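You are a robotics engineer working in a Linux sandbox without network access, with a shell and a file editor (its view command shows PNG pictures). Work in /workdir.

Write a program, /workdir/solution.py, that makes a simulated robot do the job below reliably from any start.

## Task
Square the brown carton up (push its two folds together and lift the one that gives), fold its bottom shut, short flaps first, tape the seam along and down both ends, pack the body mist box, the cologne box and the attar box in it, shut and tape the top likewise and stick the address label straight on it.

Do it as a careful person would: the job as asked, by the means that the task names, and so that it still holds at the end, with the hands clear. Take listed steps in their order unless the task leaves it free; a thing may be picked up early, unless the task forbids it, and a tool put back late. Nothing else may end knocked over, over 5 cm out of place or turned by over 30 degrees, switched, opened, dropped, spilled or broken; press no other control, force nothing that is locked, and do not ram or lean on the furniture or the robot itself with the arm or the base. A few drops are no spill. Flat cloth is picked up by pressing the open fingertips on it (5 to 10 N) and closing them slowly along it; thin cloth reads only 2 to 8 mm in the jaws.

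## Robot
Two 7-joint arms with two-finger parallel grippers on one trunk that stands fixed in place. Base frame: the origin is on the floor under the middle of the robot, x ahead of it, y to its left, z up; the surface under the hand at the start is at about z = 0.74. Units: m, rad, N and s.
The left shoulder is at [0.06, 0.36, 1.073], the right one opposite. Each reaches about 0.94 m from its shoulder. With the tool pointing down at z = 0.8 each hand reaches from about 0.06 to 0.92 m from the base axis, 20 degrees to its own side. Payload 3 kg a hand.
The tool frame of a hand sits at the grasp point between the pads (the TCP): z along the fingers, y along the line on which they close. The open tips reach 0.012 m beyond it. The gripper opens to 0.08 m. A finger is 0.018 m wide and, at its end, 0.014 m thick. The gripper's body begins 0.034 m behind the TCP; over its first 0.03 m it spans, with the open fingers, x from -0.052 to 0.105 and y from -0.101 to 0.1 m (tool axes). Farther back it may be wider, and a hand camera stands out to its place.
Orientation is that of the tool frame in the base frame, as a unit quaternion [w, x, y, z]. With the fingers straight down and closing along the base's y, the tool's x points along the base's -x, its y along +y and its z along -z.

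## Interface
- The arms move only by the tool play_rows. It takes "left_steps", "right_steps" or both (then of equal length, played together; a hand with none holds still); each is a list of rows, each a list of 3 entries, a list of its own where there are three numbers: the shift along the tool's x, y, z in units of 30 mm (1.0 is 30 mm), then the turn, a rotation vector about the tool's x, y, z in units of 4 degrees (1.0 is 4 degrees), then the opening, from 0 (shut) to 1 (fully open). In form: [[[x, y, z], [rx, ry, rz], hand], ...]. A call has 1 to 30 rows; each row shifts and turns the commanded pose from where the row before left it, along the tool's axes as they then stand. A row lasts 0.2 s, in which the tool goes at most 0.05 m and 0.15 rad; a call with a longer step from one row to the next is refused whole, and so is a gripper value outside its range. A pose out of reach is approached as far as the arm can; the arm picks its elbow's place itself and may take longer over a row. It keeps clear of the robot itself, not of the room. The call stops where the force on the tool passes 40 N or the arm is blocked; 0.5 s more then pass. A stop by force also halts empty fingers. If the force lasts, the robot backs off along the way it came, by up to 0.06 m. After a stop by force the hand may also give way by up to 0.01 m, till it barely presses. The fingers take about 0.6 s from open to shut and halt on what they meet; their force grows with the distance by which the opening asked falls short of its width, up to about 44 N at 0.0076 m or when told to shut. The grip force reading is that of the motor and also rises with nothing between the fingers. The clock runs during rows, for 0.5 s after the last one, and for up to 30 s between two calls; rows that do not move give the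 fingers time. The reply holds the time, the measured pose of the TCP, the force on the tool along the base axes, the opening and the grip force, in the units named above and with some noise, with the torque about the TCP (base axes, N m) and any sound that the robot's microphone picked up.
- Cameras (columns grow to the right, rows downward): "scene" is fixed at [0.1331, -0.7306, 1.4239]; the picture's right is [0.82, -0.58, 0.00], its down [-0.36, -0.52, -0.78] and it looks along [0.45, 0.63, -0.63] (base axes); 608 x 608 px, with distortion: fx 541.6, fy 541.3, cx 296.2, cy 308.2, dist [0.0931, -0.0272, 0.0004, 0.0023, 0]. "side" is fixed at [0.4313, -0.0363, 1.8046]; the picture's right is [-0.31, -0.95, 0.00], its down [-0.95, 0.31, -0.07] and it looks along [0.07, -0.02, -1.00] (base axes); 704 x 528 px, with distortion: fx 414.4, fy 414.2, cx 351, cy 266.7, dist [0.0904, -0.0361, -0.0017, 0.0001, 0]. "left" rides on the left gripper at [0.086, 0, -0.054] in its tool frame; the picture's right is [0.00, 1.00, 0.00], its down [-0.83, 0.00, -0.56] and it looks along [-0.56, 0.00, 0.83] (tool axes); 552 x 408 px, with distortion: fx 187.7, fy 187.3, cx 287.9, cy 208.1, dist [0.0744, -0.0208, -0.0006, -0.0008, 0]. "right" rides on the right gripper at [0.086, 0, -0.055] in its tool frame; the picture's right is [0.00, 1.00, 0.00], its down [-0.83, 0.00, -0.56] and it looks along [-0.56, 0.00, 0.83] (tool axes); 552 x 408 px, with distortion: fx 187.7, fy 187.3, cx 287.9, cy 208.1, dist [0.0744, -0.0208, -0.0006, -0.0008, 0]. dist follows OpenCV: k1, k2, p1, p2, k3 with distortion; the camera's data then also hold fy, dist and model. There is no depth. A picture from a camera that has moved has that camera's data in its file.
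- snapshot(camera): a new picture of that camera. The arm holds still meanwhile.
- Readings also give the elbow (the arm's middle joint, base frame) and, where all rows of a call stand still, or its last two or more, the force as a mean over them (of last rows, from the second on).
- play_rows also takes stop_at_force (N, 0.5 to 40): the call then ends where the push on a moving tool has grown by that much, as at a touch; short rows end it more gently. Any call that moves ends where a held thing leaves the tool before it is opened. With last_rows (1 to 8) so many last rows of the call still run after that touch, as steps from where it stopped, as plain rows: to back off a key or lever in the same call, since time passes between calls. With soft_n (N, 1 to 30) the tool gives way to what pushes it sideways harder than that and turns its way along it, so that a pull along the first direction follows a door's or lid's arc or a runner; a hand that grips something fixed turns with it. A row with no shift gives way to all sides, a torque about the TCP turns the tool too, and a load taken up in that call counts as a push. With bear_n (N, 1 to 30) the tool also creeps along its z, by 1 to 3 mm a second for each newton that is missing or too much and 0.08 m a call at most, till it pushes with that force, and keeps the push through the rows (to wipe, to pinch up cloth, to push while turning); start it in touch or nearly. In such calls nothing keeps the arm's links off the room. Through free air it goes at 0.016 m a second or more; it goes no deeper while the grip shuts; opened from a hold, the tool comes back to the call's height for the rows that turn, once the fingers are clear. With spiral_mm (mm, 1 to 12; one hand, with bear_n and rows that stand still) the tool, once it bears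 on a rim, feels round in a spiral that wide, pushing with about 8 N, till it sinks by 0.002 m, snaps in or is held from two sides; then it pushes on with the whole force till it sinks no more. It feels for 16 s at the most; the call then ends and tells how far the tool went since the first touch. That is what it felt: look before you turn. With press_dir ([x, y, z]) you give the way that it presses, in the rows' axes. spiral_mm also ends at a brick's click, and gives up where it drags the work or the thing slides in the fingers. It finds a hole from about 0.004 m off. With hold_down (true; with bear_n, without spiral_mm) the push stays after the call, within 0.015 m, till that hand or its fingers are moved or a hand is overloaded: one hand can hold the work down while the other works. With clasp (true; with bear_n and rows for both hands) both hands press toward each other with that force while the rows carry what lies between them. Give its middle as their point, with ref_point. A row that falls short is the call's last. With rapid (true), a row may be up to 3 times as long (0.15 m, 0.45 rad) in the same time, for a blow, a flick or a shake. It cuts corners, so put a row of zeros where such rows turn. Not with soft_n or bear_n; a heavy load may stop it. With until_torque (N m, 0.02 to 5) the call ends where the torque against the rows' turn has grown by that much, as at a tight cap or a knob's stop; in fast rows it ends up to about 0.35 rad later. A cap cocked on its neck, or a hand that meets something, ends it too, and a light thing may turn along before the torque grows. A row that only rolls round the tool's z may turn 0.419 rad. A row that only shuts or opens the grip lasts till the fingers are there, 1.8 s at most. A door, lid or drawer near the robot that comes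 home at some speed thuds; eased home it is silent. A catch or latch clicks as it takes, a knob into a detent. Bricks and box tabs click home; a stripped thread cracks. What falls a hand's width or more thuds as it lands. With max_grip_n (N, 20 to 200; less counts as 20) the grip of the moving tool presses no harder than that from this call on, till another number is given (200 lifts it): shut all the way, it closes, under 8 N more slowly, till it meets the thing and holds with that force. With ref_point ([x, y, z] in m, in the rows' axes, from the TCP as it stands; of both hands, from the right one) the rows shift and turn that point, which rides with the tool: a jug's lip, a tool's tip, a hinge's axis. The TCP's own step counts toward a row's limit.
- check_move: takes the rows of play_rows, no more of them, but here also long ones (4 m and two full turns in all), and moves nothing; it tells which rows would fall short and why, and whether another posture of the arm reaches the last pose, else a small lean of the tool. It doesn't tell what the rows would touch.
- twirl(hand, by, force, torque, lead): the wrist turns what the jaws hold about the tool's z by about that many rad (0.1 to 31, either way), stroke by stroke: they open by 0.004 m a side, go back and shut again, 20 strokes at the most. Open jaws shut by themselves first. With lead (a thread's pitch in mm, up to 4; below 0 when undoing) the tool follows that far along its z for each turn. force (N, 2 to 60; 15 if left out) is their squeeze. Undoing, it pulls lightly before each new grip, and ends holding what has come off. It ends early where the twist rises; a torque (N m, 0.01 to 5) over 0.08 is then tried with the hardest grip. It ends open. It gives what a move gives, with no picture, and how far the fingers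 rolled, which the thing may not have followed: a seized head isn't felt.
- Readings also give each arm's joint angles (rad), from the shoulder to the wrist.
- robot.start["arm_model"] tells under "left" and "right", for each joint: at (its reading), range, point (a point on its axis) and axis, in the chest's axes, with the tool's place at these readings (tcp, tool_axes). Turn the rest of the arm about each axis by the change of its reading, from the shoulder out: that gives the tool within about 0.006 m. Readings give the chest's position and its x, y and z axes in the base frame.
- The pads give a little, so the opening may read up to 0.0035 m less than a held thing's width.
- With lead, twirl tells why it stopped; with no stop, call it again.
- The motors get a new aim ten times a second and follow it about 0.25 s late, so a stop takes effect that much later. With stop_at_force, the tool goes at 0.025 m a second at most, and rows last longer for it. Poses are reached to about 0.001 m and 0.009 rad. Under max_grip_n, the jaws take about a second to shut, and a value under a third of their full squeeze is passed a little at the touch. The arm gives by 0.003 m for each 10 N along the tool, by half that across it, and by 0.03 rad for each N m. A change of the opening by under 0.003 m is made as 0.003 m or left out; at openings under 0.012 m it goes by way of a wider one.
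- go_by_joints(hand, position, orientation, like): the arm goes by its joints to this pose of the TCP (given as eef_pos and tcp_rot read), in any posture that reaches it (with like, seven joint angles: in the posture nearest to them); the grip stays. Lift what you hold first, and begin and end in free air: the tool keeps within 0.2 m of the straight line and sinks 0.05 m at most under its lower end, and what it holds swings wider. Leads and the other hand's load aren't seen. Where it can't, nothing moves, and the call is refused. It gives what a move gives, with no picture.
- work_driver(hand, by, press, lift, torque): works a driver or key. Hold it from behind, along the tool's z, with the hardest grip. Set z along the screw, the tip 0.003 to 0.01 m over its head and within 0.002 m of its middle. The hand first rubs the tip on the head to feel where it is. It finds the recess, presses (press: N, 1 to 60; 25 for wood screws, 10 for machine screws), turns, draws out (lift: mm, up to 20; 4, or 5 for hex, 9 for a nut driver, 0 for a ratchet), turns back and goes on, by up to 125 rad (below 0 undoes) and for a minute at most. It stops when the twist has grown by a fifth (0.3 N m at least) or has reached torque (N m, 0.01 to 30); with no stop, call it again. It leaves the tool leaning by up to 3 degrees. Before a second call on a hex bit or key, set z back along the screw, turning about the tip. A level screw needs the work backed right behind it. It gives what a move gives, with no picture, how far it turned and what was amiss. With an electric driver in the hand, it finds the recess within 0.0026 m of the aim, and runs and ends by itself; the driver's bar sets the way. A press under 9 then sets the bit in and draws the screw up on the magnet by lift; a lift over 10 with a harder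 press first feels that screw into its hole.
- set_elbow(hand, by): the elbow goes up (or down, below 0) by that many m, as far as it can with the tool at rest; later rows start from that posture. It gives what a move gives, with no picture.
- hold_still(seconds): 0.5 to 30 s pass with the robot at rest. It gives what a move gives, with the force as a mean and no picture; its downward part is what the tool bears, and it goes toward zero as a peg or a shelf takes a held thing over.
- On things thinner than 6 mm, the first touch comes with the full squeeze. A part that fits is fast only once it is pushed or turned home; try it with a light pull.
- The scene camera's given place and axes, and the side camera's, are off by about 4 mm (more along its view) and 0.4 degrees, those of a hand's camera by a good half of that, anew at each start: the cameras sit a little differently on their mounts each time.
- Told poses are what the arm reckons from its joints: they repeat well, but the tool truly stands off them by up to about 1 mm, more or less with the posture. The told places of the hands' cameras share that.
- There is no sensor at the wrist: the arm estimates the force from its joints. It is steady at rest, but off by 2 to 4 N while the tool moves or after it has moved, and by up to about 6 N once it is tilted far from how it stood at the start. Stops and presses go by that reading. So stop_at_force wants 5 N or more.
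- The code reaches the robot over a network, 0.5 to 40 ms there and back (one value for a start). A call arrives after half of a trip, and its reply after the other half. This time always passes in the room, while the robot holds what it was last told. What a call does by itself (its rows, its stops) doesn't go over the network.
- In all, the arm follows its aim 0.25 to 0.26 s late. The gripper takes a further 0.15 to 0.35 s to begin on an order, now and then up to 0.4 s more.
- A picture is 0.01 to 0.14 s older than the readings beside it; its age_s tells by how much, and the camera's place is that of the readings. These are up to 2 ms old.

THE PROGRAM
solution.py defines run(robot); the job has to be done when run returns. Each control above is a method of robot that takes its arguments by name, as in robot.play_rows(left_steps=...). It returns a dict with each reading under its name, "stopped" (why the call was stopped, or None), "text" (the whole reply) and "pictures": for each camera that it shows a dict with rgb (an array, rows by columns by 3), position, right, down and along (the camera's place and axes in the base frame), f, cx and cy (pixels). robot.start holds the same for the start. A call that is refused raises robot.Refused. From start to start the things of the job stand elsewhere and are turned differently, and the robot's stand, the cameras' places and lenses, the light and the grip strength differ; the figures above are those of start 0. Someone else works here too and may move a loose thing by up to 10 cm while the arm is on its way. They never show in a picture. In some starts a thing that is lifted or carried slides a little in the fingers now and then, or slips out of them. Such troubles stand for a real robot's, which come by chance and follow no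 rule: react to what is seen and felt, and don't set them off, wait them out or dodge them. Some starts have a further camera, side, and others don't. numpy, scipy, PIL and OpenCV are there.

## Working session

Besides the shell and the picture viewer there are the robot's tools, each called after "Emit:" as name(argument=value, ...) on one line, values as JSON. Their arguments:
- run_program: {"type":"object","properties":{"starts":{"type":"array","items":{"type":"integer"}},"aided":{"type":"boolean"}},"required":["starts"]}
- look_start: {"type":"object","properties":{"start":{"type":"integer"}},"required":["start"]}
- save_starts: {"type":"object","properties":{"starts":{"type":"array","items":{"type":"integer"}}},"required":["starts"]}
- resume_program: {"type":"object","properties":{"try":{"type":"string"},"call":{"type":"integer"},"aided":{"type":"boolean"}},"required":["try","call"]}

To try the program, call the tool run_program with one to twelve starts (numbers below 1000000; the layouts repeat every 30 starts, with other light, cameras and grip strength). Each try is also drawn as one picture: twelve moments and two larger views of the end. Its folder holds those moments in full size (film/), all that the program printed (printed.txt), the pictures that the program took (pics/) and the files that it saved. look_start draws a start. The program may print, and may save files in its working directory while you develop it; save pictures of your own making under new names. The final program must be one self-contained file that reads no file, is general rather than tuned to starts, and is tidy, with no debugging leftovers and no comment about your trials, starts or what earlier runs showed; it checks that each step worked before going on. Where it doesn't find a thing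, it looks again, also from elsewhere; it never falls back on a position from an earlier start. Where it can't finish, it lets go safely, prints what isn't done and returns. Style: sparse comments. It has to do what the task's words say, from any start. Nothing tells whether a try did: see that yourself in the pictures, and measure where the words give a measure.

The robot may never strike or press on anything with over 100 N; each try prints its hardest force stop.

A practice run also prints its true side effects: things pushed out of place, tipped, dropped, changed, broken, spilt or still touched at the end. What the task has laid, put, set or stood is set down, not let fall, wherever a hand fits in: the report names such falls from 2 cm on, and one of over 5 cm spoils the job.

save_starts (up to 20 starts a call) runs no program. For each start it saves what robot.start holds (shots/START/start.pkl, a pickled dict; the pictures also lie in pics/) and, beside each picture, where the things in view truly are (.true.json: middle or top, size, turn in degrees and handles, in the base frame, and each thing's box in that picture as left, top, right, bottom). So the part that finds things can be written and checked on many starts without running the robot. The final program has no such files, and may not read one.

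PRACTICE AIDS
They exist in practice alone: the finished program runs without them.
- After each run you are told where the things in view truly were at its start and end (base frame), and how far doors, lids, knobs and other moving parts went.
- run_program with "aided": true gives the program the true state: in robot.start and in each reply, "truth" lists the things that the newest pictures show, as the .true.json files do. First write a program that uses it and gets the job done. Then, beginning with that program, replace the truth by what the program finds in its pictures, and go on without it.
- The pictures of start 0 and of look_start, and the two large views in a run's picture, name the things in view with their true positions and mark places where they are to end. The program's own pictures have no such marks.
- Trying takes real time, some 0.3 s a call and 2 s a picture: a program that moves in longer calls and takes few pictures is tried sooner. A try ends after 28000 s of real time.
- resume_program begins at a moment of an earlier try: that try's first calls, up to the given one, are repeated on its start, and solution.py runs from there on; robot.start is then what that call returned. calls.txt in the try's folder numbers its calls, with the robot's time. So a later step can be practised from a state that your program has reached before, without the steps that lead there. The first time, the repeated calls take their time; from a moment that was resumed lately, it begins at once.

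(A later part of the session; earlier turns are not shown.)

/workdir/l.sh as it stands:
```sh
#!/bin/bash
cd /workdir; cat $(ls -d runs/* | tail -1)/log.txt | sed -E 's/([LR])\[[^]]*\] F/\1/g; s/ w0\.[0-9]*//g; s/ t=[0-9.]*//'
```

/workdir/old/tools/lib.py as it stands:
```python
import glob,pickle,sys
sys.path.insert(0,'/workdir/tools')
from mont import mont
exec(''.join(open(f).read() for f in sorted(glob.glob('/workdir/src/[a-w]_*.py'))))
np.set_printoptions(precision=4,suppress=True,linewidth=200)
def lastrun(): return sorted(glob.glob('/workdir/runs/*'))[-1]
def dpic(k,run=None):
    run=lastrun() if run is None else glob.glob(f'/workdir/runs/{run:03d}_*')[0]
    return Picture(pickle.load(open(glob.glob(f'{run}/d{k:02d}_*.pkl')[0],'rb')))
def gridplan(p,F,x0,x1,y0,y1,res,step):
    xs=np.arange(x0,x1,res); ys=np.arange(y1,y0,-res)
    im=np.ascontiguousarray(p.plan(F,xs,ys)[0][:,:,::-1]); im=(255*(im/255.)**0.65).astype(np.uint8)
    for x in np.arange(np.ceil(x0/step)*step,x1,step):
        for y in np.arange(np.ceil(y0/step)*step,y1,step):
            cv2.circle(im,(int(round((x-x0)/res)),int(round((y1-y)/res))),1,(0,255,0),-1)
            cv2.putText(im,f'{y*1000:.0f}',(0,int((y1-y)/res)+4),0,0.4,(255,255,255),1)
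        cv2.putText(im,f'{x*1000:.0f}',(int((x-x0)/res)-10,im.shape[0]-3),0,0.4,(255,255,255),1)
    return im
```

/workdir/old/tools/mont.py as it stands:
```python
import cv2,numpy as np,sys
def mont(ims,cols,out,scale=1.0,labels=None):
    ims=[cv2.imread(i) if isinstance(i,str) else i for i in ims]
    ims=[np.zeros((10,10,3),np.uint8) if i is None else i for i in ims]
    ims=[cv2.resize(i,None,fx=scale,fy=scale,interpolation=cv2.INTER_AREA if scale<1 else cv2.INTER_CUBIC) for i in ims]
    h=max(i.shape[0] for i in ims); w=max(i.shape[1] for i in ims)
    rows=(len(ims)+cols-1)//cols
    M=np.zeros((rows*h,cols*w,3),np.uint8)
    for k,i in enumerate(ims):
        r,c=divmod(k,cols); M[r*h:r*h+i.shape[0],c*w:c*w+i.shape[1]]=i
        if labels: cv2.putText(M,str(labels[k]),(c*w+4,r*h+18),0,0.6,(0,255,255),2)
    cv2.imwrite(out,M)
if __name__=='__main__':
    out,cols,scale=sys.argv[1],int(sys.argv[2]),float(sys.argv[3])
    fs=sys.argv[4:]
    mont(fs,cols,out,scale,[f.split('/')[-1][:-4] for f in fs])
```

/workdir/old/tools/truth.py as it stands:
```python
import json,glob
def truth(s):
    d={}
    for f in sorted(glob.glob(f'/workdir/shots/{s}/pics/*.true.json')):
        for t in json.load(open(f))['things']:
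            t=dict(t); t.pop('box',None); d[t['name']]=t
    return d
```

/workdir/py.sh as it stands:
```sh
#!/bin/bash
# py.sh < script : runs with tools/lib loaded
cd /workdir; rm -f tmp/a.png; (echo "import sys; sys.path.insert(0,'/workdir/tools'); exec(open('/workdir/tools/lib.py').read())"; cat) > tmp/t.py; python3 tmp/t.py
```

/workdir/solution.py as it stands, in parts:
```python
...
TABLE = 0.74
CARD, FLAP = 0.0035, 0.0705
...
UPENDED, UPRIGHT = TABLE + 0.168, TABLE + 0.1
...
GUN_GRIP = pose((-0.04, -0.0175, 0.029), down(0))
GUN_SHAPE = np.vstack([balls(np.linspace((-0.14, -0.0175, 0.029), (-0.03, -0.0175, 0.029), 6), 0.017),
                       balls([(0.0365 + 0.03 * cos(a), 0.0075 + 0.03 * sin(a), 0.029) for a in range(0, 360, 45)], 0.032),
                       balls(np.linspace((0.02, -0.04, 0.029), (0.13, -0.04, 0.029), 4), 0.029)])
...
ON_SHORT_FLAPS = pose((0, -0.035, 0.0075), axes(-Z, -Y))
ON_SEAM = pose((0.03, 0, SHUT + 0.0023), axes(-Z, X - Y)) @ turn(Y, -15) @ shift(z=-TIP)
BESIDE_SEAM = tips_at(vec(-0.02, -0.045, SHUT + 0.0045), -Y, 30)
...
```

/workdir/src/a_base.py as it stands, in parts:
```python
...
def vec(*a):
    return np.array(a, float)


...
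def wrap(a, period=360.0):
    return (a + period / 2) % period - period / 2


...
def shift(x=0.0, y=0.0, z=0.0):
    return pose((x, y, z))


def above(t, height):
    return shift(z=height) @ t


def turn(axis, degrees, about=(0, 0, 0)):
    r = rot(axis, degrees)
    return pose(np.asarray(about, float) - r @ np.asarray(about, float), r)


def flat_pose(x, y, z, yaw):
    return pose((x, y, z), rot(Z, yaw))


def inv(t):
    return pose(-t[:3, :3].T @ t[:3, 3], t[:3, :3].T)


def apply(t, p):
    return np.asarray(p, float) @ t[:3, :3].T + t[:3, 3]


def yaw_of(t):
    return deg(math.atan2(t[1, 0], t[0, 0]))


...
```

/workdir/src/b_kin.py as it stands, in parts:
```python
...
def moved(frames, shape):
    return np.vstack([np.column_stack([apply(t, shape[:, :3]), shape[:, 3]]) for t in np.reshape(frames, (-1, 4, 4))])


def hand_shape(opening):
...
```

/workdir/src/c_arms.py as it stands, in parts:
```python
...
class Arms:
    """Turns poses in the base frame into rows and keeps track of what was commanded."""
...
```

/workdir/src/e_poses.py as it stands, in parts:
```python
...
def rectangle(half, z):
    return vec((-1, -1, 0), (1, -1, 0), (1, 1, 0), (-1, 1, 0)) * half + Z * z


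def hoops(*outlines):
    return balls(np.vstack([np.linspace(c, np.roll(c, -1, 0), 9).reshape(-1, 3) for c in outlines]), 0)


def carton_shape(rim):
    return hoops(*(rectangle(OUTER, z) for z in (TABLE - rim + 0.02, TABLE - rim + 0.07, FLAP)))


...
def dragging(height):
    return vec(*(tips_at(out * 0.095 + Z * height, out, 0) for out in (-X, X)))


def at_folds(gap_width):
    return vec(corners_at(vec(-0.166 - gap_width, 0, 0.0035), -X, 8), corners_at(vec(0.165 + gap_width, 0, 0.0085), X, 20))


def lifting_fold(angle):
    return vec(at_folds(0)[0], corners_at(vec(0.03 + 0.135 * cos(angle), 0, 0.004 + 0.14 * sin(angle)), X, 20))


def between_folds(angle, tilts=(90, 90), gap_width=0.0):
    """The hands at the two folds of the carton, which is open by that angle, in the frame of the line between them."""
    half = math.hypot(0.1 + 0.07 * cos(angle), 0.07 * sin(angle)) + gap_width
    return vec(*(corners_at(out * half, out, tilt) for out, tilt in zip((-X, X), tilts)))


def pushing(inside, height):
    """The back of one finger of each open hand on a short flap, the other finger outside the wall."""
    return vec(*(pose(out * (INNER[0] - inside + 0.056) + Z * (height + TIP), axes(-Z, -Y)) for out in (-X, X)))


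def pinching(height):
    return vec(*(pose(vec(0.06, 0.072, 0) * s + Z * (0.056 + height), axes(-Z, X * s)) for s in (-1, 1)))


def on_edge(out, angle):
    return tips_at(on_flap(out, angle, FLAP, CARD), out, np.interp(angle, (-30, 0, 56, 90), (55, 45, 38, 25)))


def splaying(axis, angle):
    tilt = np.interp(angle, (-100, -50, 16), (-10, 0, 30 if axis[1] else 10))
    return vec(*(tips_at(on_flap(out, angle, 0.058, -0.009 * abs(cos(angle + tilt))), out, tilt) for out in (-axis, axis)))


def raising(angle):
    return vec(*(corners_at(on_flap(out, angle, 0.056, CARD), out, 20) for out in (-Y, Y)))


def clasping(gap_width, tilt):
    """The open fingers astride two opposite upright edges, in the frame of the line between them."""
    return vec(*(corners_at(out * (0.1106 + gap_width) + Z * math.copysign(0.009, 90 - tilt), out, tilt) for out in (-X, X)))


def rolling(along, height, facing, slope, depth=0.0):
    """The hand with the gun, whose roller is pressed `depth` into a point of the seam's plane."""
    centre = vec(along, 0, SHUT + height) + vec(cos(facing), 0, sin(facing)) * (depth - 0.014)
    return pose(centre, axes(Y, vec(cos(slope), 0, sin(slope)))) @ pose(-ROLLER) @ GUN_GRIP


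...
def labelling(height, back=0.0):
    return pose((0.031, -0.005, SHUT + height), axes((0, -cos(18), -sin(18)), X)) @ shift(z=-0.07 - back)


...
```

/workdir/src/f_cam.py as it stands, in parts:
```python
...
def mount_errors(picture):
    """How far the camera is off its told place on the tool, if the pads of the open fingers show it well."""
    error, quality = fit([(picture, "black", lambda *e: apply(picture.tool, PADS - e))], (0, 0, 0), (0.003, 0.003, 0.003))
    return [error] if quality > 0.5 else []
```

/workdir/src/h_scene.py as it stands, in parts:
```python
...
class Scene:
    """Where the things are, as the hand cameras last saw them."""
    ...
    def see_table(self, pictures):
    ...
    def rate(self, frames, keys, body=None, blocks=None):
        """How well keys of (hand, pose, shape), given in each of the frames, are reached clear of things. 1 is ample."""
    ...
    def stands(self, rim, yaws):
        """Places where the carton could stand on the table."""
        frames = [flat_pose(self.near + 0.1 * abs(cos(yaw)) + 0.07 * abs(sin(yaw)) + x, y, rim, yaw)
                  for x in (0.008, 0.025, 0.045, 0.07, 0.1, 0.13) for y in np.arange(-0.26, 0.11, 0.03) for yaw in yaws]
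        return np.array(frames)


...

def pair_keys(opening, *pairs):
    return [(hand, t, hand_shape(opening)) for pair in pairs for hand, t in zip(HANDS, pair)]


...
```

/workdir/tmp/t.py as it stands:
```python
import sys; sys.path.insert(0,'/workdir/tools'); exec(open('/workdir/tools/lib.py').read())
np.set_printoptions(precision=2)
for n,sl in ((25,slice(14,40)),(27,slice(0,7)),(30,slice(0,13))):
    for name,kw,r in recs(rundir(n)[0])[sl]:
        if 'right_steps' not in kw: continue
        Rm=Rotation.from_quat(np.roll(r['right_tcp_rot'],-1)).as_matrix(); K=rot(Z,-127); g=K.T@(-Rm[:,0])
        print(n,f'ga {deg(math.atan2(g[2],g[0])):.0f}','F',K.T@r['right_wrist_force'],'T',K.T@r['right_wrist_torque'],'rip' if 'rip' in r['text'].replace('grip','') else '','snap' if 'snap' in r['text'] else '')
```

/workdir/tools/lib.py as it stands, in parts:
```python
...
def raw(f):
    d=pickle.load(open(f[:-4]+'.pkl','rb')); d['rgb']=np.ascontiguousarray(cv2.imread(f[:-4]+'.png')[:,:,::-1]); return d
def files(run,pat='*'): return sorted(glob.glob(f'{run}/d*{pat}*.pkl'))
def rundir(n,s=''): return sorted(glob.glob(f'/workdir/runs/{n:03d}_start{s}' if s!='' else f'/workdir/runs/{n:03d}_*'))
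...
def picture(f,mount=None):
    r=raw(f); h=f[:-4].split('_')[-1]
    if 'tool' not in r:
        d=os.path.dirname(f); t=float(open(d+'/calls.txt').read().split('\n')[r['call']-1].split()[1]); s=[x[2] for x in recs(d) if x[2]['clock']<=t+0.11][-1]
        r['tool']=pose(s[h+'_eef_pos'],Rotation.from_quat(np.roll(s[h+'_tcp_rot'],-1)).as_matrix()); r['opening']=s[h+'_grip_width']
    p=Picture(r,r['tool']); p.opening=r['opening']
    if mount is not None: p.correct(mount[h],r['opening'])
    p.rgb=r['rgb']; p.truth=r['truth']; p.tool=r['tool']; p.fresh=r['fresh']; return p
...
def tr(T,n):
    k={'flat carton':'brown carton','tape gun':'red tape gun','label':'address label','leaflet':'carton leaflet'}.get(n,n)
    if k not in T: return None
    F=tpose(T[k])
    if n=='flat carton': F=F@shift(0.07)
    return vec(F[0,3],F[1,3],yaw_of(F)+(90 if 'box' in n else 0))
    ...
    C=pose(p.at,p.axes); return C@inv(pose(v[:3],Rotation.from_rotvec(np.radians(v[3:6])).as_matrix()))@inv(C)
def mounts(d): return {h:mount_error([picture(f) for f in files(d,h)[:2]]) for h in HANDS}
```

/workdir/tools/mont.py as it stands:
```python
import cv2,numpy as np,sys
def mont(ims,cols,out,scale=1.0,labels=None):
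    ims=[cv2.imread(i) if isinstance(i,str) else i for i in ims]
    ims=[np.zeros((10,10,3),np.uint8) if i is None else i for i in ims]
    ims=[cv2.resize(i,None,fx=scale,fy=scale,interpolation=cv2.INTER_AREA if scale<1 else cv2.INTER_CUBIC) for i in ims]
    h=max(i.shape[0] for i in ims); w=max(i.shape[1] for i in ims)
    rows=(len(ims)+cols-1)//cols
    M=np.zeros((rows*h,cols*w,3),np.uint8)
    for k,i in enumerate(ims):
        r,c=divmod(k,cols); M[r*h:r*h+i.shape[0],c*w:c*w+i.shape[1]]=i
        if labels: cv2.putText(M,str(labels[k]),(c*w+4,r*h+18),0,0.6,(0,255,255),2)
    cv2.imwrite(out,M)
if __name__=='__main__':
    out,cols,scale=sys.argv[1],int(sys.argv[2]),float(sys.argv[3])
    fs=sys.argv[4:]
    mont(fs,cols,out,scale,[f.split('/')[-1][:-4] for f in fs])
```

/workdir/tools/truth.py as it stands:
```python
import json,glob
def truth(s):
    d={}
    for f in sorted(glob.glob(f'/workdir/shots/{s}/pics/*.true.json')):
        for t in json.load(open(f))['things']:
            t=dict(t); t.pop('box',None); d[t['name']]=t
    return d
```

```bash
cd /workdir && rm -rf .git .gitignore; mkdir -p bak && cp -r src bak/src_0800; cat runs/015_start12/log.txt | sed -E 's/([LR])\[[^]]*\] F/\1/g; s/ t=[0-9.]*//' | grep '^#' | cut -c1-170 | sed -n 1,24p; echo; cat runs/033_start12/log.txt | sed -E 's/([LR])\[[^]]*\] F/\1/g; s/ t=[0-9.]*//' | grep '^#' | cut -c1-150 | sed -n 5,30p; cat old/src/d_kin.py | sed -n 1,60p
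```

```text
#2 L[0.6,-1.3,0.2] w0.0502 R[-0.1,-0.1,0.1] w0.0499 
#3 L[0.4,0.0,0.9] w0.0502 R[-2.2,0.0,3.5] w0.0499 | gun=[0.493,-0.5,0.77]y-5t2
#4 L[-0.5,-1.2,0.0] w0.0502 R[-0.3,-0.2,3.1] w0.0499 | gun=[0.491,-0.498,0.773]y-2t6
#5 L[-2.6,14.1,2.0] w0.0502 R[-0.4,-12.8,3.0] w0.0499 | gun=[0.493,-0.498,0.769]y-2t0
#6 R[-1.0,-13.5,2.7] w0.0499 | rw=25
#7 L[-3.1,4.0,-1.3] w0.0502 R[-1.3,-1.8,-1.1] w0.0502 | rw=93
#8 L[-3.0,9.9,-1.0] w0.0502 R[-1.0,-7.5,-1.4] w0.0499 | rw=135
#9 L[-3.1,9.7,-2.5] w0.0502 R[-0.7,-6.8,-1.4] w0.0499 
#10 L[-3.0,8.5,-0.9] w0.0502 R[-1.8,-7.7,-1.2] w0.0499 
#11 L[-1.6,1.1,-0.3] w0.0502 R[-0.3,0.4,-0.5] w0.0499 | rw=98
#12 L[-3.1,2.2,-2.5] w0.0502 R[-1.0,1.9,-1.7] w0.0499 
#15 L[-2.9,2.1,-2.5] w0.0502 R[-0.3,1.2,-1.6] w0.0499 
#16 L[-0.3,1.1,-0.7] w0.0799 R[0.5,0.0,0.5] w0.0799 
#17 L[-0.2,-0.1,-0.1] w0.0799 R[-0.3,-0.2,0.3] w0.0799 
#18 L[3.4,5.5,1.2] w0.0792 R[-4.7,-5.7,-0.3] w0.0792 | lb=44 rb=42 rw=90
#19 L[-2.8,-4.5,5.7] w0.0799 R[2.8,3.6,6.5] w0.0799 | lb=87 rb=86 carton=[0.317,0.02,0.861]y-128t90
#20 L[-2.3,-2.9,5.2] w0.0799 R[2.6,3.2,6.3] w0.0799 | lb=149 rb=156
#22 L[-1.0,-0.6,-0.3] w0.0799 R[-0.5,0.8,0.4] w0.0799 | lb=78 rb=82 carton=[0.312,0.013,0.861]y-128t90 rw=89
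#25 L[-0.7,-0.5,-2.3] w0.0799 R[-0.1,0.6,-0.8] w0.0799 
#26 L[-0.3,-0.5,-0.1] w0.0799 R[-0.5,0.5,0.4] w0.0799 left hand out of reach, approached as far as the arm can: row 11 (row 11: joint 3, 4, 7 at its end (1 is at th 

#6 R[-1.1,0.0,0.6] w0.0499 
#7 R[-0.9,0.3,0.8] w0.0034 | carton=[0.464,-0.017,0.795]y-64t91 bt=2
#8 R[-0.4,-0.3,-1.8] w0.0034 | carton=[0.464,-0.018,0.885]y-64t91
#10 R[-0.4,1.0,0.3] w0.0034 | carton=[0.436,-0.019,0.816]y-105t91
#11 R[-1.1,0.3,0.3] w0.0034 | carton=[0.436,-0.02,0.795]y-105t91
#12 R[-0.7,0.2,1.2] w0.0403 | carton=[0.436,-0.02,0.792]y-105t90 bt=4
#13 R[-1.2,0.2,-0.6] w0.0403 
#16 L[-0.7,0.8,1.0] w0.0401 R[-0.5,0.8,1.1] w0.0403 
#17 L[1.1,1.3,1.7] w0.0401 R[0.9,2.9,1.0] w0.0403 | carton=[0.436,-0.02,0.793]y-105t90 bt=2
#18 L[5.1,-2.1,1.0] w0.0401 R[-6.9,2.5,-0.4] w0.0403 | carton=[0.439,-0.021,0.792]y-105t90 bt=-21 ft=-15
#20 L[3.1,-1.6,0.8] w0.0401 R[-4.6,3.1,2.5] w0.0403 | bt=-52 ft=-47
#22 L[0.5,-1.9,3.9] w0.0401 R[-4.3,2.0,3.4] w0.0403 | bt=-81 ft=-80
#25 L[-1.3,0.5,-1.2] w0.0401 R[0.5,-0.1,0.2] w0.0403 | carton=[0.439,-0.022,0.792]y-105t90 bt=-41 ft=-40
#26 L[-1.2,-0.4,-1.4] w0.0401 R[-0.2,-0.4,-0.2] w0.0403 
#27 L[-1.2,-0.6,-0.1] w0.0401 R[0.0,0.6,0.1] w0.0403 
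#28 L[-1.7,-0.2,-0.1] w0.0401 R[0.0,0.6,-0.2] w0.0403 
#29 L[-2.3,-4.5,1.3] w0.0401 R[0.1,3.5,1.9] w0.0403 | carton=[0.439,-0.022,0.792]y-106t90 lt=-23 rt=-23
#31 L[-0.8,-5.1,2.7] w0.0401 R[-0.1,4.0,2.2] w0.0403 | lt=-60 rt=-61
#33 L[-1.3,-1.5,4.0] w0.0401 R[-1.1,2.6,3.1] w0.0403 | lt=-99 rt=-99
#36 L[-0.4,0.9,-1.1] w0.0401 R[-1.4,-0.6,0.1] w0.0403 | carton=[0.438,-0.021,0.792]y-106t90 lt=-50 rt=-51
#37 L[-0.1,1.2,-0.7] w0.0401 R[-0.7,-0.1,-0.7] w0.0403 
#39 R[-0.5,0.3,0.1] w0.0403 
#40 L[-1.2,0.9,0.4] w0.0749 
#41 L[-1.5,0.1,-0.2] w0.0749 
#44 L[0.1,-0.7,-0.1] w0.0509 
#45 L[-1.2,0.1,-1.9] w0.0509 | body m=[0.759,0.1,1.008]y-90t0


# ---------------------------------------------------------------- kinematics

EASY = vec(0.2, 0.0, 0.2, 2.2, 0.0, 1.2, -0.8)
EASE = vec(1, 1, 1, 0.5, 0.3, 0.5, 0.2)


class Chain:
    """One arm's joints, from the model that the robot tells."""

    def __init__(self, model, chest):
        self.at = np.array(model["at"])
        self.low, self.high = np.array(model["range"]).T
        self.points = np.array(model["point"]) + chest
        self.axes = np.array([unit(a) for a in model["axis"]])
        self.tool = pose(np.add(model["tcp"], chest), Rotation.from_matrix(np.array(model["tool_axes"]).T).as_matrix())

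    def forward(self, joints):
        """The tool's pose, and each joint's point and axis."""
        turns = Rotation.from_rotvec(self.axes * (joints - self.at)[:, None]).as_matrix()
        r, p = np.eye(3), np.zeros(3)
        points, directions = np.empty((7, 3)), np.empty((7, 3))
        for i in range(7):
            points[i], directions[i] = r @ self.points[i] + p, r @ self.axes[i]
            r = r @ turns[i]
            p = points[i] - r @ self.points[i]
        return pose(p, r) @ self.tool, points, directions


    def follow(self, goal, joints, pull=0.0, steps=30):
        """Joint angles for a pose, by least change; pull draws them toward a comfortable posture."""
        q = np.array(joints, float)
        for k in range(steps):
            t, points, directions = self.forward(q)
            error = np.append(goal[:3, 3] - t[:3, 3], t[:3, :3] @ turn_between(t, goal))
            size = np.linalg.norm(error)
            free = pull * (EASY - q) * EASE if k < steps - 5 else 0 * q
            if size < 1e-4 and not free.any():
                return q
            jacobian = np.vstack([np.cross(directions, t[:3, 3] - points).T, directions.T])
            inverse = jacobian.T @ np.linalg.inv(jacobian @ jacobian.T + 1e-5 * np.eye(6))
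            step = inverse @ (error - jacobian @ free) + free
            q = np.clip(q + step / max(1.0, np.abs(step).max() / 0.4), self.low, self.high)
        return None

    def margin(self, joints):
        return np.minimum(joints - self.low, self.high - joints).min()
```

```bash
cd /workdir && cat > src/i_keys.py <<'E'


# ---------------------------------------------------------------- what each stage asks of the arms
# A key is a hand, its pose in the carton's frame, and the shape of the hand with its load.

def pair_keys(opening, *pairs):
    return [(hand, t, hand_shape(opening)) for pair in pairs for hand, t in zip(HANDS, pair)]


def room_for(frame, keys):
    return np.vstack([moved(frame @ t, shape) for _, t, shape in keys])


def diagonal(sign, height, spin=0):
    """The line between two opposite upright edges; the carton is turned over about it."""
    return shift(z=height) @ turn(Z, 31.75 * sign) @ turn(X, spin)


def in_the_air(roll):
    return above(FOLD_LINE, 0.0975) @ turn(X, roll)


CLASP_HEIGHT, SPIN_HEIGHT, DOWN_HEIGHT = -0.051, 0.062, -0.041
WITH_GUN = np.vstack([hand_shape(0.02), moved(inv(GUN_GRIP), GUN_SHAPE)])
FLAT_SHAPE = hoops(rectangle(FLAT, 0.005), rectangle(FLAT * 0.6, 0.005))
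RISING_SHAPE = hoops(*(rectangle(FLAT, z) for z in (0.005, 0.04, FEEDER)))
OVERBENT_SHAPE = hoops(*(apply(turn(Z, 38), vec((-0.075, 0, z), (0.066, -0.143, z), (0.075, 0, z), (-0.066, 0.143, z)))
                         for z in (-0.15, -0.093, FLAP)))
DRAGGING = pair_keys(0.06, dragging(0.005))
SQUEEZING = pair_keys(0.05, at_folds(0.014), lifting_fold(25))
ERECTING = pair_keys(0.05, in_the_air(90) @ between_folds(90), FOLD_LINE @ between_folds(OVERBEND),
                     FOLD_LINE @ between_folds(60, gap_width=0.02))
CARRYING = pair_keys(0.06, pinching(0))
FOLDING = pair_keys(0.08, pushing(-0.02, 0.045), pushing(0.024, -0.024))
SHUTTING = [(L, t, hand_shape(0.08)) for t in (ON_SHORT_FLAPS, on_edge(-Y, -10), on_edge(-Y, 88), ON_SEAM, BESIDE_SEAM)] + [
    (R, on_edge(Y, angle), hand_shape(0.08)) for angle in (-10, 88)] + [
    (R, rolling(*point), WITH_GUN) for point in ((*UP_FIRST_END[0], -0.02), ALONG_SEAM[2], DOWN_SECOND_END[-1], (*CUTTING[2], -0.03))]
LIFTING = {sign: pair_keys(0.036, diagonal(sign, CLASP_HEIGHT) @ clasping(0.025, 76), diagonal(sign, CLASP_HEIGHT) @ clasping(0, 76))
           for sign in (1, -1)}
LOWERING = {sign: pair_keys(0.036, *(diagonal(-sign, DOWN_HEIGHT, 180) @ clasping(width, 104) for width in (0, 0.025)))
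            for sign in (1, -1)}
PACKING = pair_keys(0.04, *(splaying(axis, angle) for axis in (X, Y) for angle in (16, -90)), pushing(-0.08, 0.02),
                    raising(-75)) + [(L, t, hand_shape(0.06)) for t in BOX_PLACES] + FOLDING + CARRYING
LABELLING = [(L, ON_LABEL, hand_shape(0.03)), (R, labelling(0), hand_shape(0)), (R, labelling(0, 0.04), hand_shape(0))]
E
python3 - <<'E'
import re
s=open('/workdir/src/h_scene.py').read()
i=s.index('\n\ndef pair_keys')
open('/workdir/src/h_scene.py','w').write(s[:i])
s=open('/workdir/tools/lib.py').read()
s=s.replace("def mounts(d): return {h:mount_error([picture(f) for f in files(d,h)[:2]]) for h in HANDS}","def mounts(d): return {h:np.median(sum([mount_errors(picture(f)) for f in files(d,h)[:2]],[]) or [0*X],0) for h in HANDS}")
open('/workdir/tools/lib.py','w').write(s)
E
./py.sh <<'E'
import truth
# overbent corners: check geometry
for s in (0,9,12,26):
    T=truth.truth(s); print(s,[k for k in T][:30] if s==0 else '')
T=truth.truth(0); print(T['brown carton']); print(T.get('address label'))
st=pickle.load(open('shots/0/start.pkl','rb')); print(st.keys())
miss={}
for s in range(30):
    T=truth.truth(s)
    if s<10: T={**truth.truth(s+30),**T}
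    m=[n for n in ['flat carton','tape gun','label','leaflet',*BOXES] if tr(T,n) is None]
    if m: print(s,m)
E
ls tmp | head -40
```

```text
0 ['brown carton', 'body mist box', 'brown carton inside', 'cologne box', 'attar box', 'address label', 'brown carton back top flap', 'brown carton right top flap', 'brown carton back wall', 'brown carton right wall', 'brown carton back bottom flap', 'brown carton front top flap', 'brown carton right bottom flap', 'label feeder', 'brown carton left top flap', 'red tape gun']
9 
12 
26 
{'name': 'brown carton', 'centre': [0.498, -0.147, 0.742], 'size': [0.2, 0.101, 0.004], 'yaw': -76.0, 'tilt': 0, 'foot_top_z': [0.74, 0.743]}
{'name': 'address label', 'centre': [0.636, -0.085, 0.815], 'size': [0.076, 0.08, 0.0], 'yaw': -77.0, 'tilt': 0, 'foot_top_z': [0.814, 0.816]}
dict_keys(['stopped', 'text', 'clock', 'left_eef_pos', 'left_tcp_rot', 'left_wrist_force', 'left_wrist_torque', 'left_grip_width', 'left_finger_force', 'left_joint angles', 'left_elbow', 'right_eef_pos', 'right_tcp_rot', 'right_wrist_force', 'right_wrist_torque', 'right_grip_width', 'right_finger_force', 'right_joint angles', 'right_elbow', 'chest position', 'chest axes', 'pictures', 'arm_model'])
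0 ['leaflet']
1 ['leaflet']
4 ['tape gun', 'leaflet']
6 ['leaflet']
8 ['tape gun', 'leaflet']
9 ['flat carton', 'tape gun', 'leaflet']
10 ['leaflet']
13 ['tape gun', 'leaflet']
14 ['tape gun', 'leaflet']
16 ['tape gun', 'leaflet']
17 ['flat carton', 'tape gun', 'leaflet']
19 ['tape gun', 'leaflet']
20 ['tape gun', 'leaflet']
21 ['tape gun', 'leaflet']
23 ['flat carton', 'tape gun', 'leaflet']
24 ['tape gun', 'leaflet']
25 ['tape gun', 'leaflet']
26 ['tape gun', 'leaflet']
27 ['tape gun']
28 ['tape gun', 'leaflet']
29 ['tape gun', 'leaflet']
b.png
camerr.pkl
dry
ikdata.pkl
t.py
```

```bash
cd /workdir && sed -i 's/(0.066, -0.143, z)/(0.073, -0.145, z)/; s/(-0.066, 0.143, z)/(-0.073, 0.145, z)/' src/i_keys.py && cat > tools/layouts.py <<'E'
# builds tmp/layouts.pkl from runs' pictures
exec(open('/workdir/tools/lib.py').read())
import truth
out=pickle.load(open('/workdir/tmp/layouts.pkl','rb')) if os.path.exists('/workdir/tmp/layouts.pkl') else {}
for d in sorted(glob.glob('/workdir/runs/*')):
    n=int(d.split('/')[-1][:3]); s=int(d.split('start')[1].split('_')[0])%30
    if n<34 or s in out: continue
    fs=[f for f in files(d) if 'survey' in f][:4]
    if len(fs)<4: continue
    T=truth.truth(s); T.update(raw(files(d)[-1] if n<=36 else fs[-1])['truth'])
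    names=['flat carton','tape gun','label','leaflet',*BOXES]
    if any(tr(T,k) is None for k in names): print(s,'missing',[k for k in names if tr(T,k) is None]); continue
    m=mounts(d); sc=Scene(None); sc.see_table([picture(f,m) for f in fs])
    out[s]=dict(places={k:flat_pose(*tr(T,k)[:2],TABLE,tr(T,k)[2]) for k in names},near=sc.near,left=sc.left,bare=sc.bare)
    out[s]['places']['feeder']=out[s]['places']['label']
    print(s,round(sc.near,3),round(sc.left,3),end=' | ')
pickle.dump(out,open('/workdir/tmp/layouts.pkl','wb')); print(sorted(out))
E
python3 tools/layouts.py
```

```text
17 0.225 0.435 | 26 missing ['tape gun', 'leaflet']
4 0.27 0.435 | 9 0.37 0.385 | 0 0.27 0.435 | 1 0.27 0.395 | 10 0.22 0.385 | 2 0.225 0.435 | 3 0.22 0.43 | 5 0.225 0.535 | 6 0.32 0.335 | 7 0.225 0.385 | 8 0.325 0.485 | 11 0.275 0.485 | 12 0.22 0.485 | 13 0.27 0.485 | 14 0.22 0.48 | 15 0.22 0.485 | 16 0.325 0.385 | 18 0.22 0.535 | 19 0.22 0.435 | 20 missing ['tape gun']
[0, 1, 2, 3, 4, 5, 6, 7, 8, 9, 10, 11, 12, 13, 14, 15, 16, 17, 18, 19]
```

```bash
cd /workdir && ./py.sh <<'E'
LAY=pickle.load(open('tmp/layouts.pkl','rb'))
class Rb: start=pickle.load(open('shots/0/start.pkl','rb'))
f=lambda K:f'({K[0,3]:.2f},{K[1,3]:.2f},{wrap(yaw_of(K)+130)-130:.0f})'
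for s in (0,3,6,9,12,18):
    sc=Scene(Arms(Rb)); sc.__dict__.update(LAY[s]); t=time.time()
    S=sc.stands(UPENDED,range(-204,-100,12))
    shut=sc.rate(S,SHUTTING,carton_shape(UPENDED)); t1=time.time()-t
    fl={g:sc.rate(S,LIFTING[g]) for g in (1,-1)}; er=sc.rate(S,ERECTING+FOLDING,OVERBENT_SHAPE)
    both=np.minimum(shut,np.maximum(fl[1],fl[-1])); k=both.argmax(); al=np.minimum(both,er)
    print(s,f'near {sc.near:.2f} shut {shut.max():.2f}',f(S[shut.argmax()]),f'+flip {both[k]:.2f}',f(S[k]),fl[1][k].round(2),fl[-1][k].round(2),f'erect {er.max():.2f}',f(S[er.argmax()]),f'all {al.max():.2f}',f(S[al.argmax()]),end=' ')
    U=sc.stands(UPRIGHT,range(-204,-40,12)); pk=sc.rate(U,PACKING,carton_shape(UPRIGHT)); lo=np.minimum(pk,sc.rate(U,LOWERING[1])); top=sc.rate(U,SHUTTING+LABELLING,carton_shape(UPRIGHT))
    print(f'pack {pk.max():.2f}',f(U[pk.argmax()]),f'+low {lo.max():.2f}',f(U[lo.argmax()]),f'top {top.max():.2f}',f(U[top.argmax()]),f'{t1:.1f}s {time.time()-t:.1f}s')
E
```

```text
0 near 0.27 shut 1.00 (0.40,-0.26,-132) +flip 1.00 (0.40,-0.23,-132) 1.0 -1.0 erect 1.00 (0.40,0.07,-132) all 0.68 (0.46,-0.02,-144) pack 1.00 (0.40,0.04,-204) +low 0.79 (0.48,0.07,-84) top 1.00 (0.41,-0.20,-120) 1.3s 7.6s
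3 near 0.22 shut 1.00 (0.36,-0.26,-132) +flip 1.00 (0.36,-0.26,-132) 1.0 -1.0 erect 1.00 (0.38,0.07,-132) all 0.52 (0.41,0.04,-144) pack 0.96 (0.38,0.10,-192) +low 0.59 (0.43,0.07,-84) top 1.00 (0.47,-0.23,-156) 1.0s 7.2s
6 near 0.32 shut 1.00 (0.45,-0.23,-132) +flip 1.00 (0.45,-0.23,-132) 1.0 -1.0 erect 1.00 (0.45,0.04,-132) all 0.73 (0.45,-0.02,-144) pack 1.00 (0.45,-0.02,-204) +low 1.00 (0.53,-0.11,-84) top 1.00 (0.47,0.10,-180) 1.3s 6.7s
9 near 0.37 shut 1.00 (0.50,-0.26,-156) +flip 1.00 (0.50,-0.26,-156) 1.0 -1.0 erect 1.00 (0.48,-0.14,-108) all 0.76 (0.51,-0.08,-156) pack 1.00 (0.46,-0.23,-96) +low 1.00 (0.50,-0.23,-96) top 1.00 (0.48,0.10,-180) 1.2s 7.9s
12 near 0.22 shut 1.00 (0.36,-0.26,-132) +flip 1.00 (0.36,-0.17,-120) 1.0 -1.0 erect 1.00 (0.38,0.07,-132) all 0.52 (0.41,0.04,-144) pack 1.00 (0.38,0.04,-192) +low 0.59 (0.43,0.07,-84) top 0.99 (0.45,0.10,-180) 1.0s 6.2s
18 near 0.22 shut 1.00 (0.36,-0.26,-132) +flip 1.00 (0.36,-0.17,-120) 1.0 -1.0 erect 1.00 (0.38,0.07,-132) all 0.52 (0.41,0.04,-144) pack 0.95 (0.38,0.10,-192) +low 0.59 (0.43,0.07,-84) top 0.87 (0.38,-0.23,-120) 0.8s 6.4s
```

```bash
cd /workdir && ./py.sh <<'E'
import truth
class Rb: start=pickle.load(open('shots/26/start.pkl','rb'))
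f=lambda K:f'({K[0,3]:.2f},{K[1,3]:.2f},{wrap(yaw_of(K)+130)-130:.0f})'
T=truth.truth(26)
for d in rundir(34,26): T.update(raw(files(d)[-1])['truth'])
print({k:tr(T,k) for k in ['flat carton','tape gun','label','leaflet',*BOXES]})
sc=Scene(Arms(Rb)); sc.near=.52; sc.places={'feeder':flat_pose(*tr(T,'label')[:2],TABLE,tr(T,'label')[2])}
S=sc.stands(UPENDED,range(-252,-100,12))
shut=sc.rate(S,SHUTTING+CARRYING,carton_shape(UPENDED))
for y in range(-252,-100,12): 
    m=np.array([abs(wrap(yaw_of(K)-y))<1 for K in S]); k=np.where(m,shut,-9).argmax(); print(round(shut[k],2),f(S[k]),end=' ')
print()
for g,t in ((1,0),(-1,0),(1,180),(-1,180)):
    b=np.minimum(shut,sc.rate(S@turn(Z,t),LIFTING[g])); print(g,t,b.max().round(2),f(S[b.argmax()]))
er=sc.rate(S,ERECTING+FOLDING+CARRYING,OVERBENT_SHAPE); print('erect',er.max(),f(S[er.argmax()]))
U=sc.stands(UPRIGHT,range(-252,-40,12)); pk=sc.rate(U,PACKING,carton_shape(UPRIGHT)); lo=np.minimum(pk,sc.rate(U,LOWERING[1])); top=sc.rate(U,SHUTTING+LABELLING+CARRYING,carton_shape(UPRIGHT))
print(f'pack {pk.max():.2f}',f(U[pk.argmax()]),f'+low {lo.max():.2f}',f(U[lo.argmax()]),f'top {top.max():.2f}',f(U[top.argmax()]))
K=U[top.argmax()]
print([ (h[0],round(float(sc.rate(K,[(h,t,s)])[0]),2)) for h,t,s in SHUTTING+LABELLING])
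print('label',sc.rate(sc.places['feeder'],[(R,LABEL_GRIP,hand_shape(0.04))],blocks=[]))
E
```

```text
{'flat carton': array([   0.6404,   -0.2805, -102.    ]), 'tape gun': None, 'label': array([  0.857,  -0.074, -80.   ]), 'leaflet': None, 'body mist box': array([ 0.61 ,  0.053, 34.   ]), 'cologne box': array([0.767, 0.071, 6.   ]), 'attar box': array([  0.665,   0.176, -80.   ])}
-1.0 (0.63,-0.26,-252) -1.0 (0.64,-0.26,-240) -1.0 (0.65,-0.26,-228) -1.0 (0.65,-0.26,-216) 0.92 (0.65,-0.05,-204) 1.0 (0.64,-0.08,-192) -1.0 (0.63,-0.26,-180) -1.0 (0.64,-0.26,-168) -1.0 (0.65,-0.26,-156) -1.0 (0.65,-0.26,-144) -1.0 (0.65,-0.26,-132) -1.0 (0.64,-0.26,-120) -1.0 (0.63,-0.26,-108) 
1 0 -1.0 (0.63,-0.26,-252)
-1 0 -1.0 (0.63,-0.26,-252)
1 180 -1.0 (0.63,-0.26,-252)
-1 180 -1.0 (0.63,-0.26,-252)
erect 1.0 (0.63,-0.23,-108)
pack 1.00 (0.65,-0.05,-132) +low 0.35 (0.61,-0.14,-84) top 0.76 (0.64,-0.14,-192)
[('l', 1.0), ('l', 1.0), ('l', 1.0), ('l', 1.0), ('l', 1.0), ('r', 1.0), ('r', 1.0), ('r', 0.76), ('r', 1.0), ('r', 1.0), ('r', 1.0), ('l', 1.0), ('r', 1.0), ('r', 1.0)]
label [-1.]
```

```bash
cd /workdir && python3 tools/mont.py tmp/a.png 2 0.8 $(ls shots/26/pics/*.png | grep -v true | head -4); ls shots/26/pics
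```

```text
000_left.json
000_left.png
000_left.true.json
000_right.json
000_right.png
000_right.true.json
000_scene.json
000_scene.png
000_scene.true.json
000_side.json
000_side.png
000_side.true.json
```

```bash
cd /workdir && cat > tools/rep.py <<'E'
def rep(f,*pairs):
    p='/workdir/'+(f if '/' in f else 'src/'+f); s=open(p).read()
    for a,b in zip(pairs[::2],pairs[1::2]):
        assert s.count(a)==1,(s.count(a),a)
        s=s.replace(a,b)
    open(p,'w').write(s)
def between(f,a,b,new):
    p='/workdir/'+(f if '/' in f else 'src/'+f); s=open(p).read(); assert s.count(a)==1,(s.count(a),a); i=s.index(a); j=s.index(b,i+1) if b else len(s)
    open(p,'w').write(s[:i]+new+s[j:])
E
cat > e.sh <<'E'
#!/bin/bash
cd /workdir; (cat tools/rep.py; cat) | python3
E
chmod +x e.sh; ./e.sh <<'E'
rep('j_job.py','''        splayed = scene.carton[2, 3] < UPENDED - 0.01
''','','] * splayed + [','] * self.upright + [','-0.02 if splayed else','-0.02 if self.upright else','        if splayed:','        if self.upright:',
'"top" if scene.carton[2, 3] < UPENDED - 0.01 else','"top" if self.upright else',
'        self.stands, self.rooms = {}, {}\n','        self.stands, self.rooms = {}, {}\n        self.upright = False\n',
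'scene.carton, scene.flaps[:] = stand, 0','scene.carton, scene.flaps[:], self.upright = stand, 0, True')
E
export OMP_NUM_THREADS=1; time python3 tools/dry.py 12 0 2>&1 | tail -80
```

```text
== 12 near 0.22 t=702 calls=341 pics=46 jumps=5 cpu=50 e(0.47,0.01,-132) b(0.38,-0.11,-120) t(0.43,0.07,-84) p(0.43,0.07,-192) t(0.45,0.10,-180)
  1.lay_out:222<erect r.q4=0.00
  1.erect:240 l.q7=0.00
  1.erect:243 l.REACH l.q7=0.00 l.q5=0.00
  1.erect:245 l.REACH l.q5=0.00
  1.erect:246 l.REACH l.q5=0.00
  1.erect:247 l.REACH l.q5=0.00
  1.erect:248 l.REACH l.q5=0.00
  1.erect:250 l.REACH l.q5=0.00
  3.fold_long:290<shut r.rear~neck=-2
  3.fold_long:291<shut l.rear~rear=-1
  3.touch<tape:316 r.fore~neck=-10
  4.turn_over:348 r.q5=0.01
  4.turn_over:349 r.q5=0.03
  4.turn_over:352 r.REACH r.q6=0.00
  5.settle:127<splay l.wrist~neck=1 r.neck~wrist=1
  5.settle:129<splay l.wrist~neck=1 r.neck~wrist=1
  5.measure_carton<settle:131 l.wrist~neck=5 r.neck~wrist=5
  5.splay:358 l.wrist~neck=-28 r.neck~wrist=-28 l.wrist~wrist=-8
  5.splay:359 l.wrist~wrist=-1 r.wrist~wrist=-1
  5.measure_carton<splay:362 l.fore~neck=0 r.neck~fore=0 l.wrist~neck=7
  9.fold_short:259 l.fore~neck=-75 r.neck~fore=-75
  9.fold_short:264 l.fore~neck=-11 r.neck~fore=-11
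  10.settle:125<shut l.wrist~neck=-15 r.neck~wrist=-15
  10.settle:126<shut l.wrist~neck=-15 r.neck~wrist=-15
  10.settle:127<shut l.wrist~neck=-13 r.neck~wrist=-13
  10.settle:129<shut l.wrist~neck=-8 r.neck~wrist=-8
  10.measure_carton<settle:131 l.wrist~neck=-3 r.neck~wrist=-3
  10.fold_long:290<shut r.wrist~wrist=-40 r.neck~wrist=-29
  10.fold_long:291<shut l.wrist~wrist=-60
  10.fold_long:292<shut l.wrist~wrist=3
  10.put:191<tape r.REACH r.q4=0.00
== 0 near 0.27 t=696 calls=339 pics=46 jumps=3 cpu=48 e(0.50,-0.02,-108) b(0.43,-0.11,-120) t(0.48,-0.08,-84) p(0.48,-0.08,-96) t(0.41,-0.17,-120)
  1.erect:240 l.REACH l.q6=0.04
  1.erect:243 l.REACH l.q2=0.01 l.q6=0.03
  1.erect:245 l.q2=0.00
  1.erect:246 l.q2=0.00
  1.erect:247 l.wrist-table=-30 l.q2=0.00
  1.erect:248 l.wrist-table=-35 l.q2=0.00 l.q6=0.01
  1.erect:250 l.wrist-table=-3
  3.fold_long:290<shut r.rear~neck=-2
  3.fold_long:291<shut l.rear~rear=-1
  3.touch<tape:316 r.fore~neck=-65
  3._roll<tape:317 r.fore~neck=-39
  3.tape:318<shut l.neck~fore=5
  5.settle:125<splay l.neck~wrist=-1 r.wrist~neck=-1
  5.settle:126<splay l.neck~wrist=-0 r.wrist~neck=-0
  5.settle:127<splay l.neck~wrist=1 r.wrist~neck=1
  5.splay:359 l.neck~wrist=1 r.wrist~neck=1
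  5.splay:360 l.neck~wrist=6 r.wrist~neck=6
  5.splay:358 l.neck~wrist=-10 r.wrist~neck=-10
  10.fold_long:290<shut r.rear~neck=-2
  10.fold_long:291<shut l.rear~rear=-1
  10.fold_long:292<shut l.q7=0.00
  10.fold_long:294<shut l.q1=0.00
  10.fold_long:296<shut l.REACH l.q1=0.00
  10.fold_long:297<shut l.REACH l.q1=0.00
  10.fold_long:298<shut l.REACH l.q1=0.00
  10.fold_long:299<shut l.REACH l.q1=0.00
  10._hold:-923<fold_long l.REACH l.q1=0.00
  10.touch<tape:316 r.fore~neck=-5
  10.tape:318<shut l.REACH l.q1=0.00
  10.tape:319<shut l.REACH l.q1=0.00
  10.shut:277 l.q2=0.00 l.q1=0.02
real	0m51.202s
user	1m35.267s
sys	0m0.364s
```

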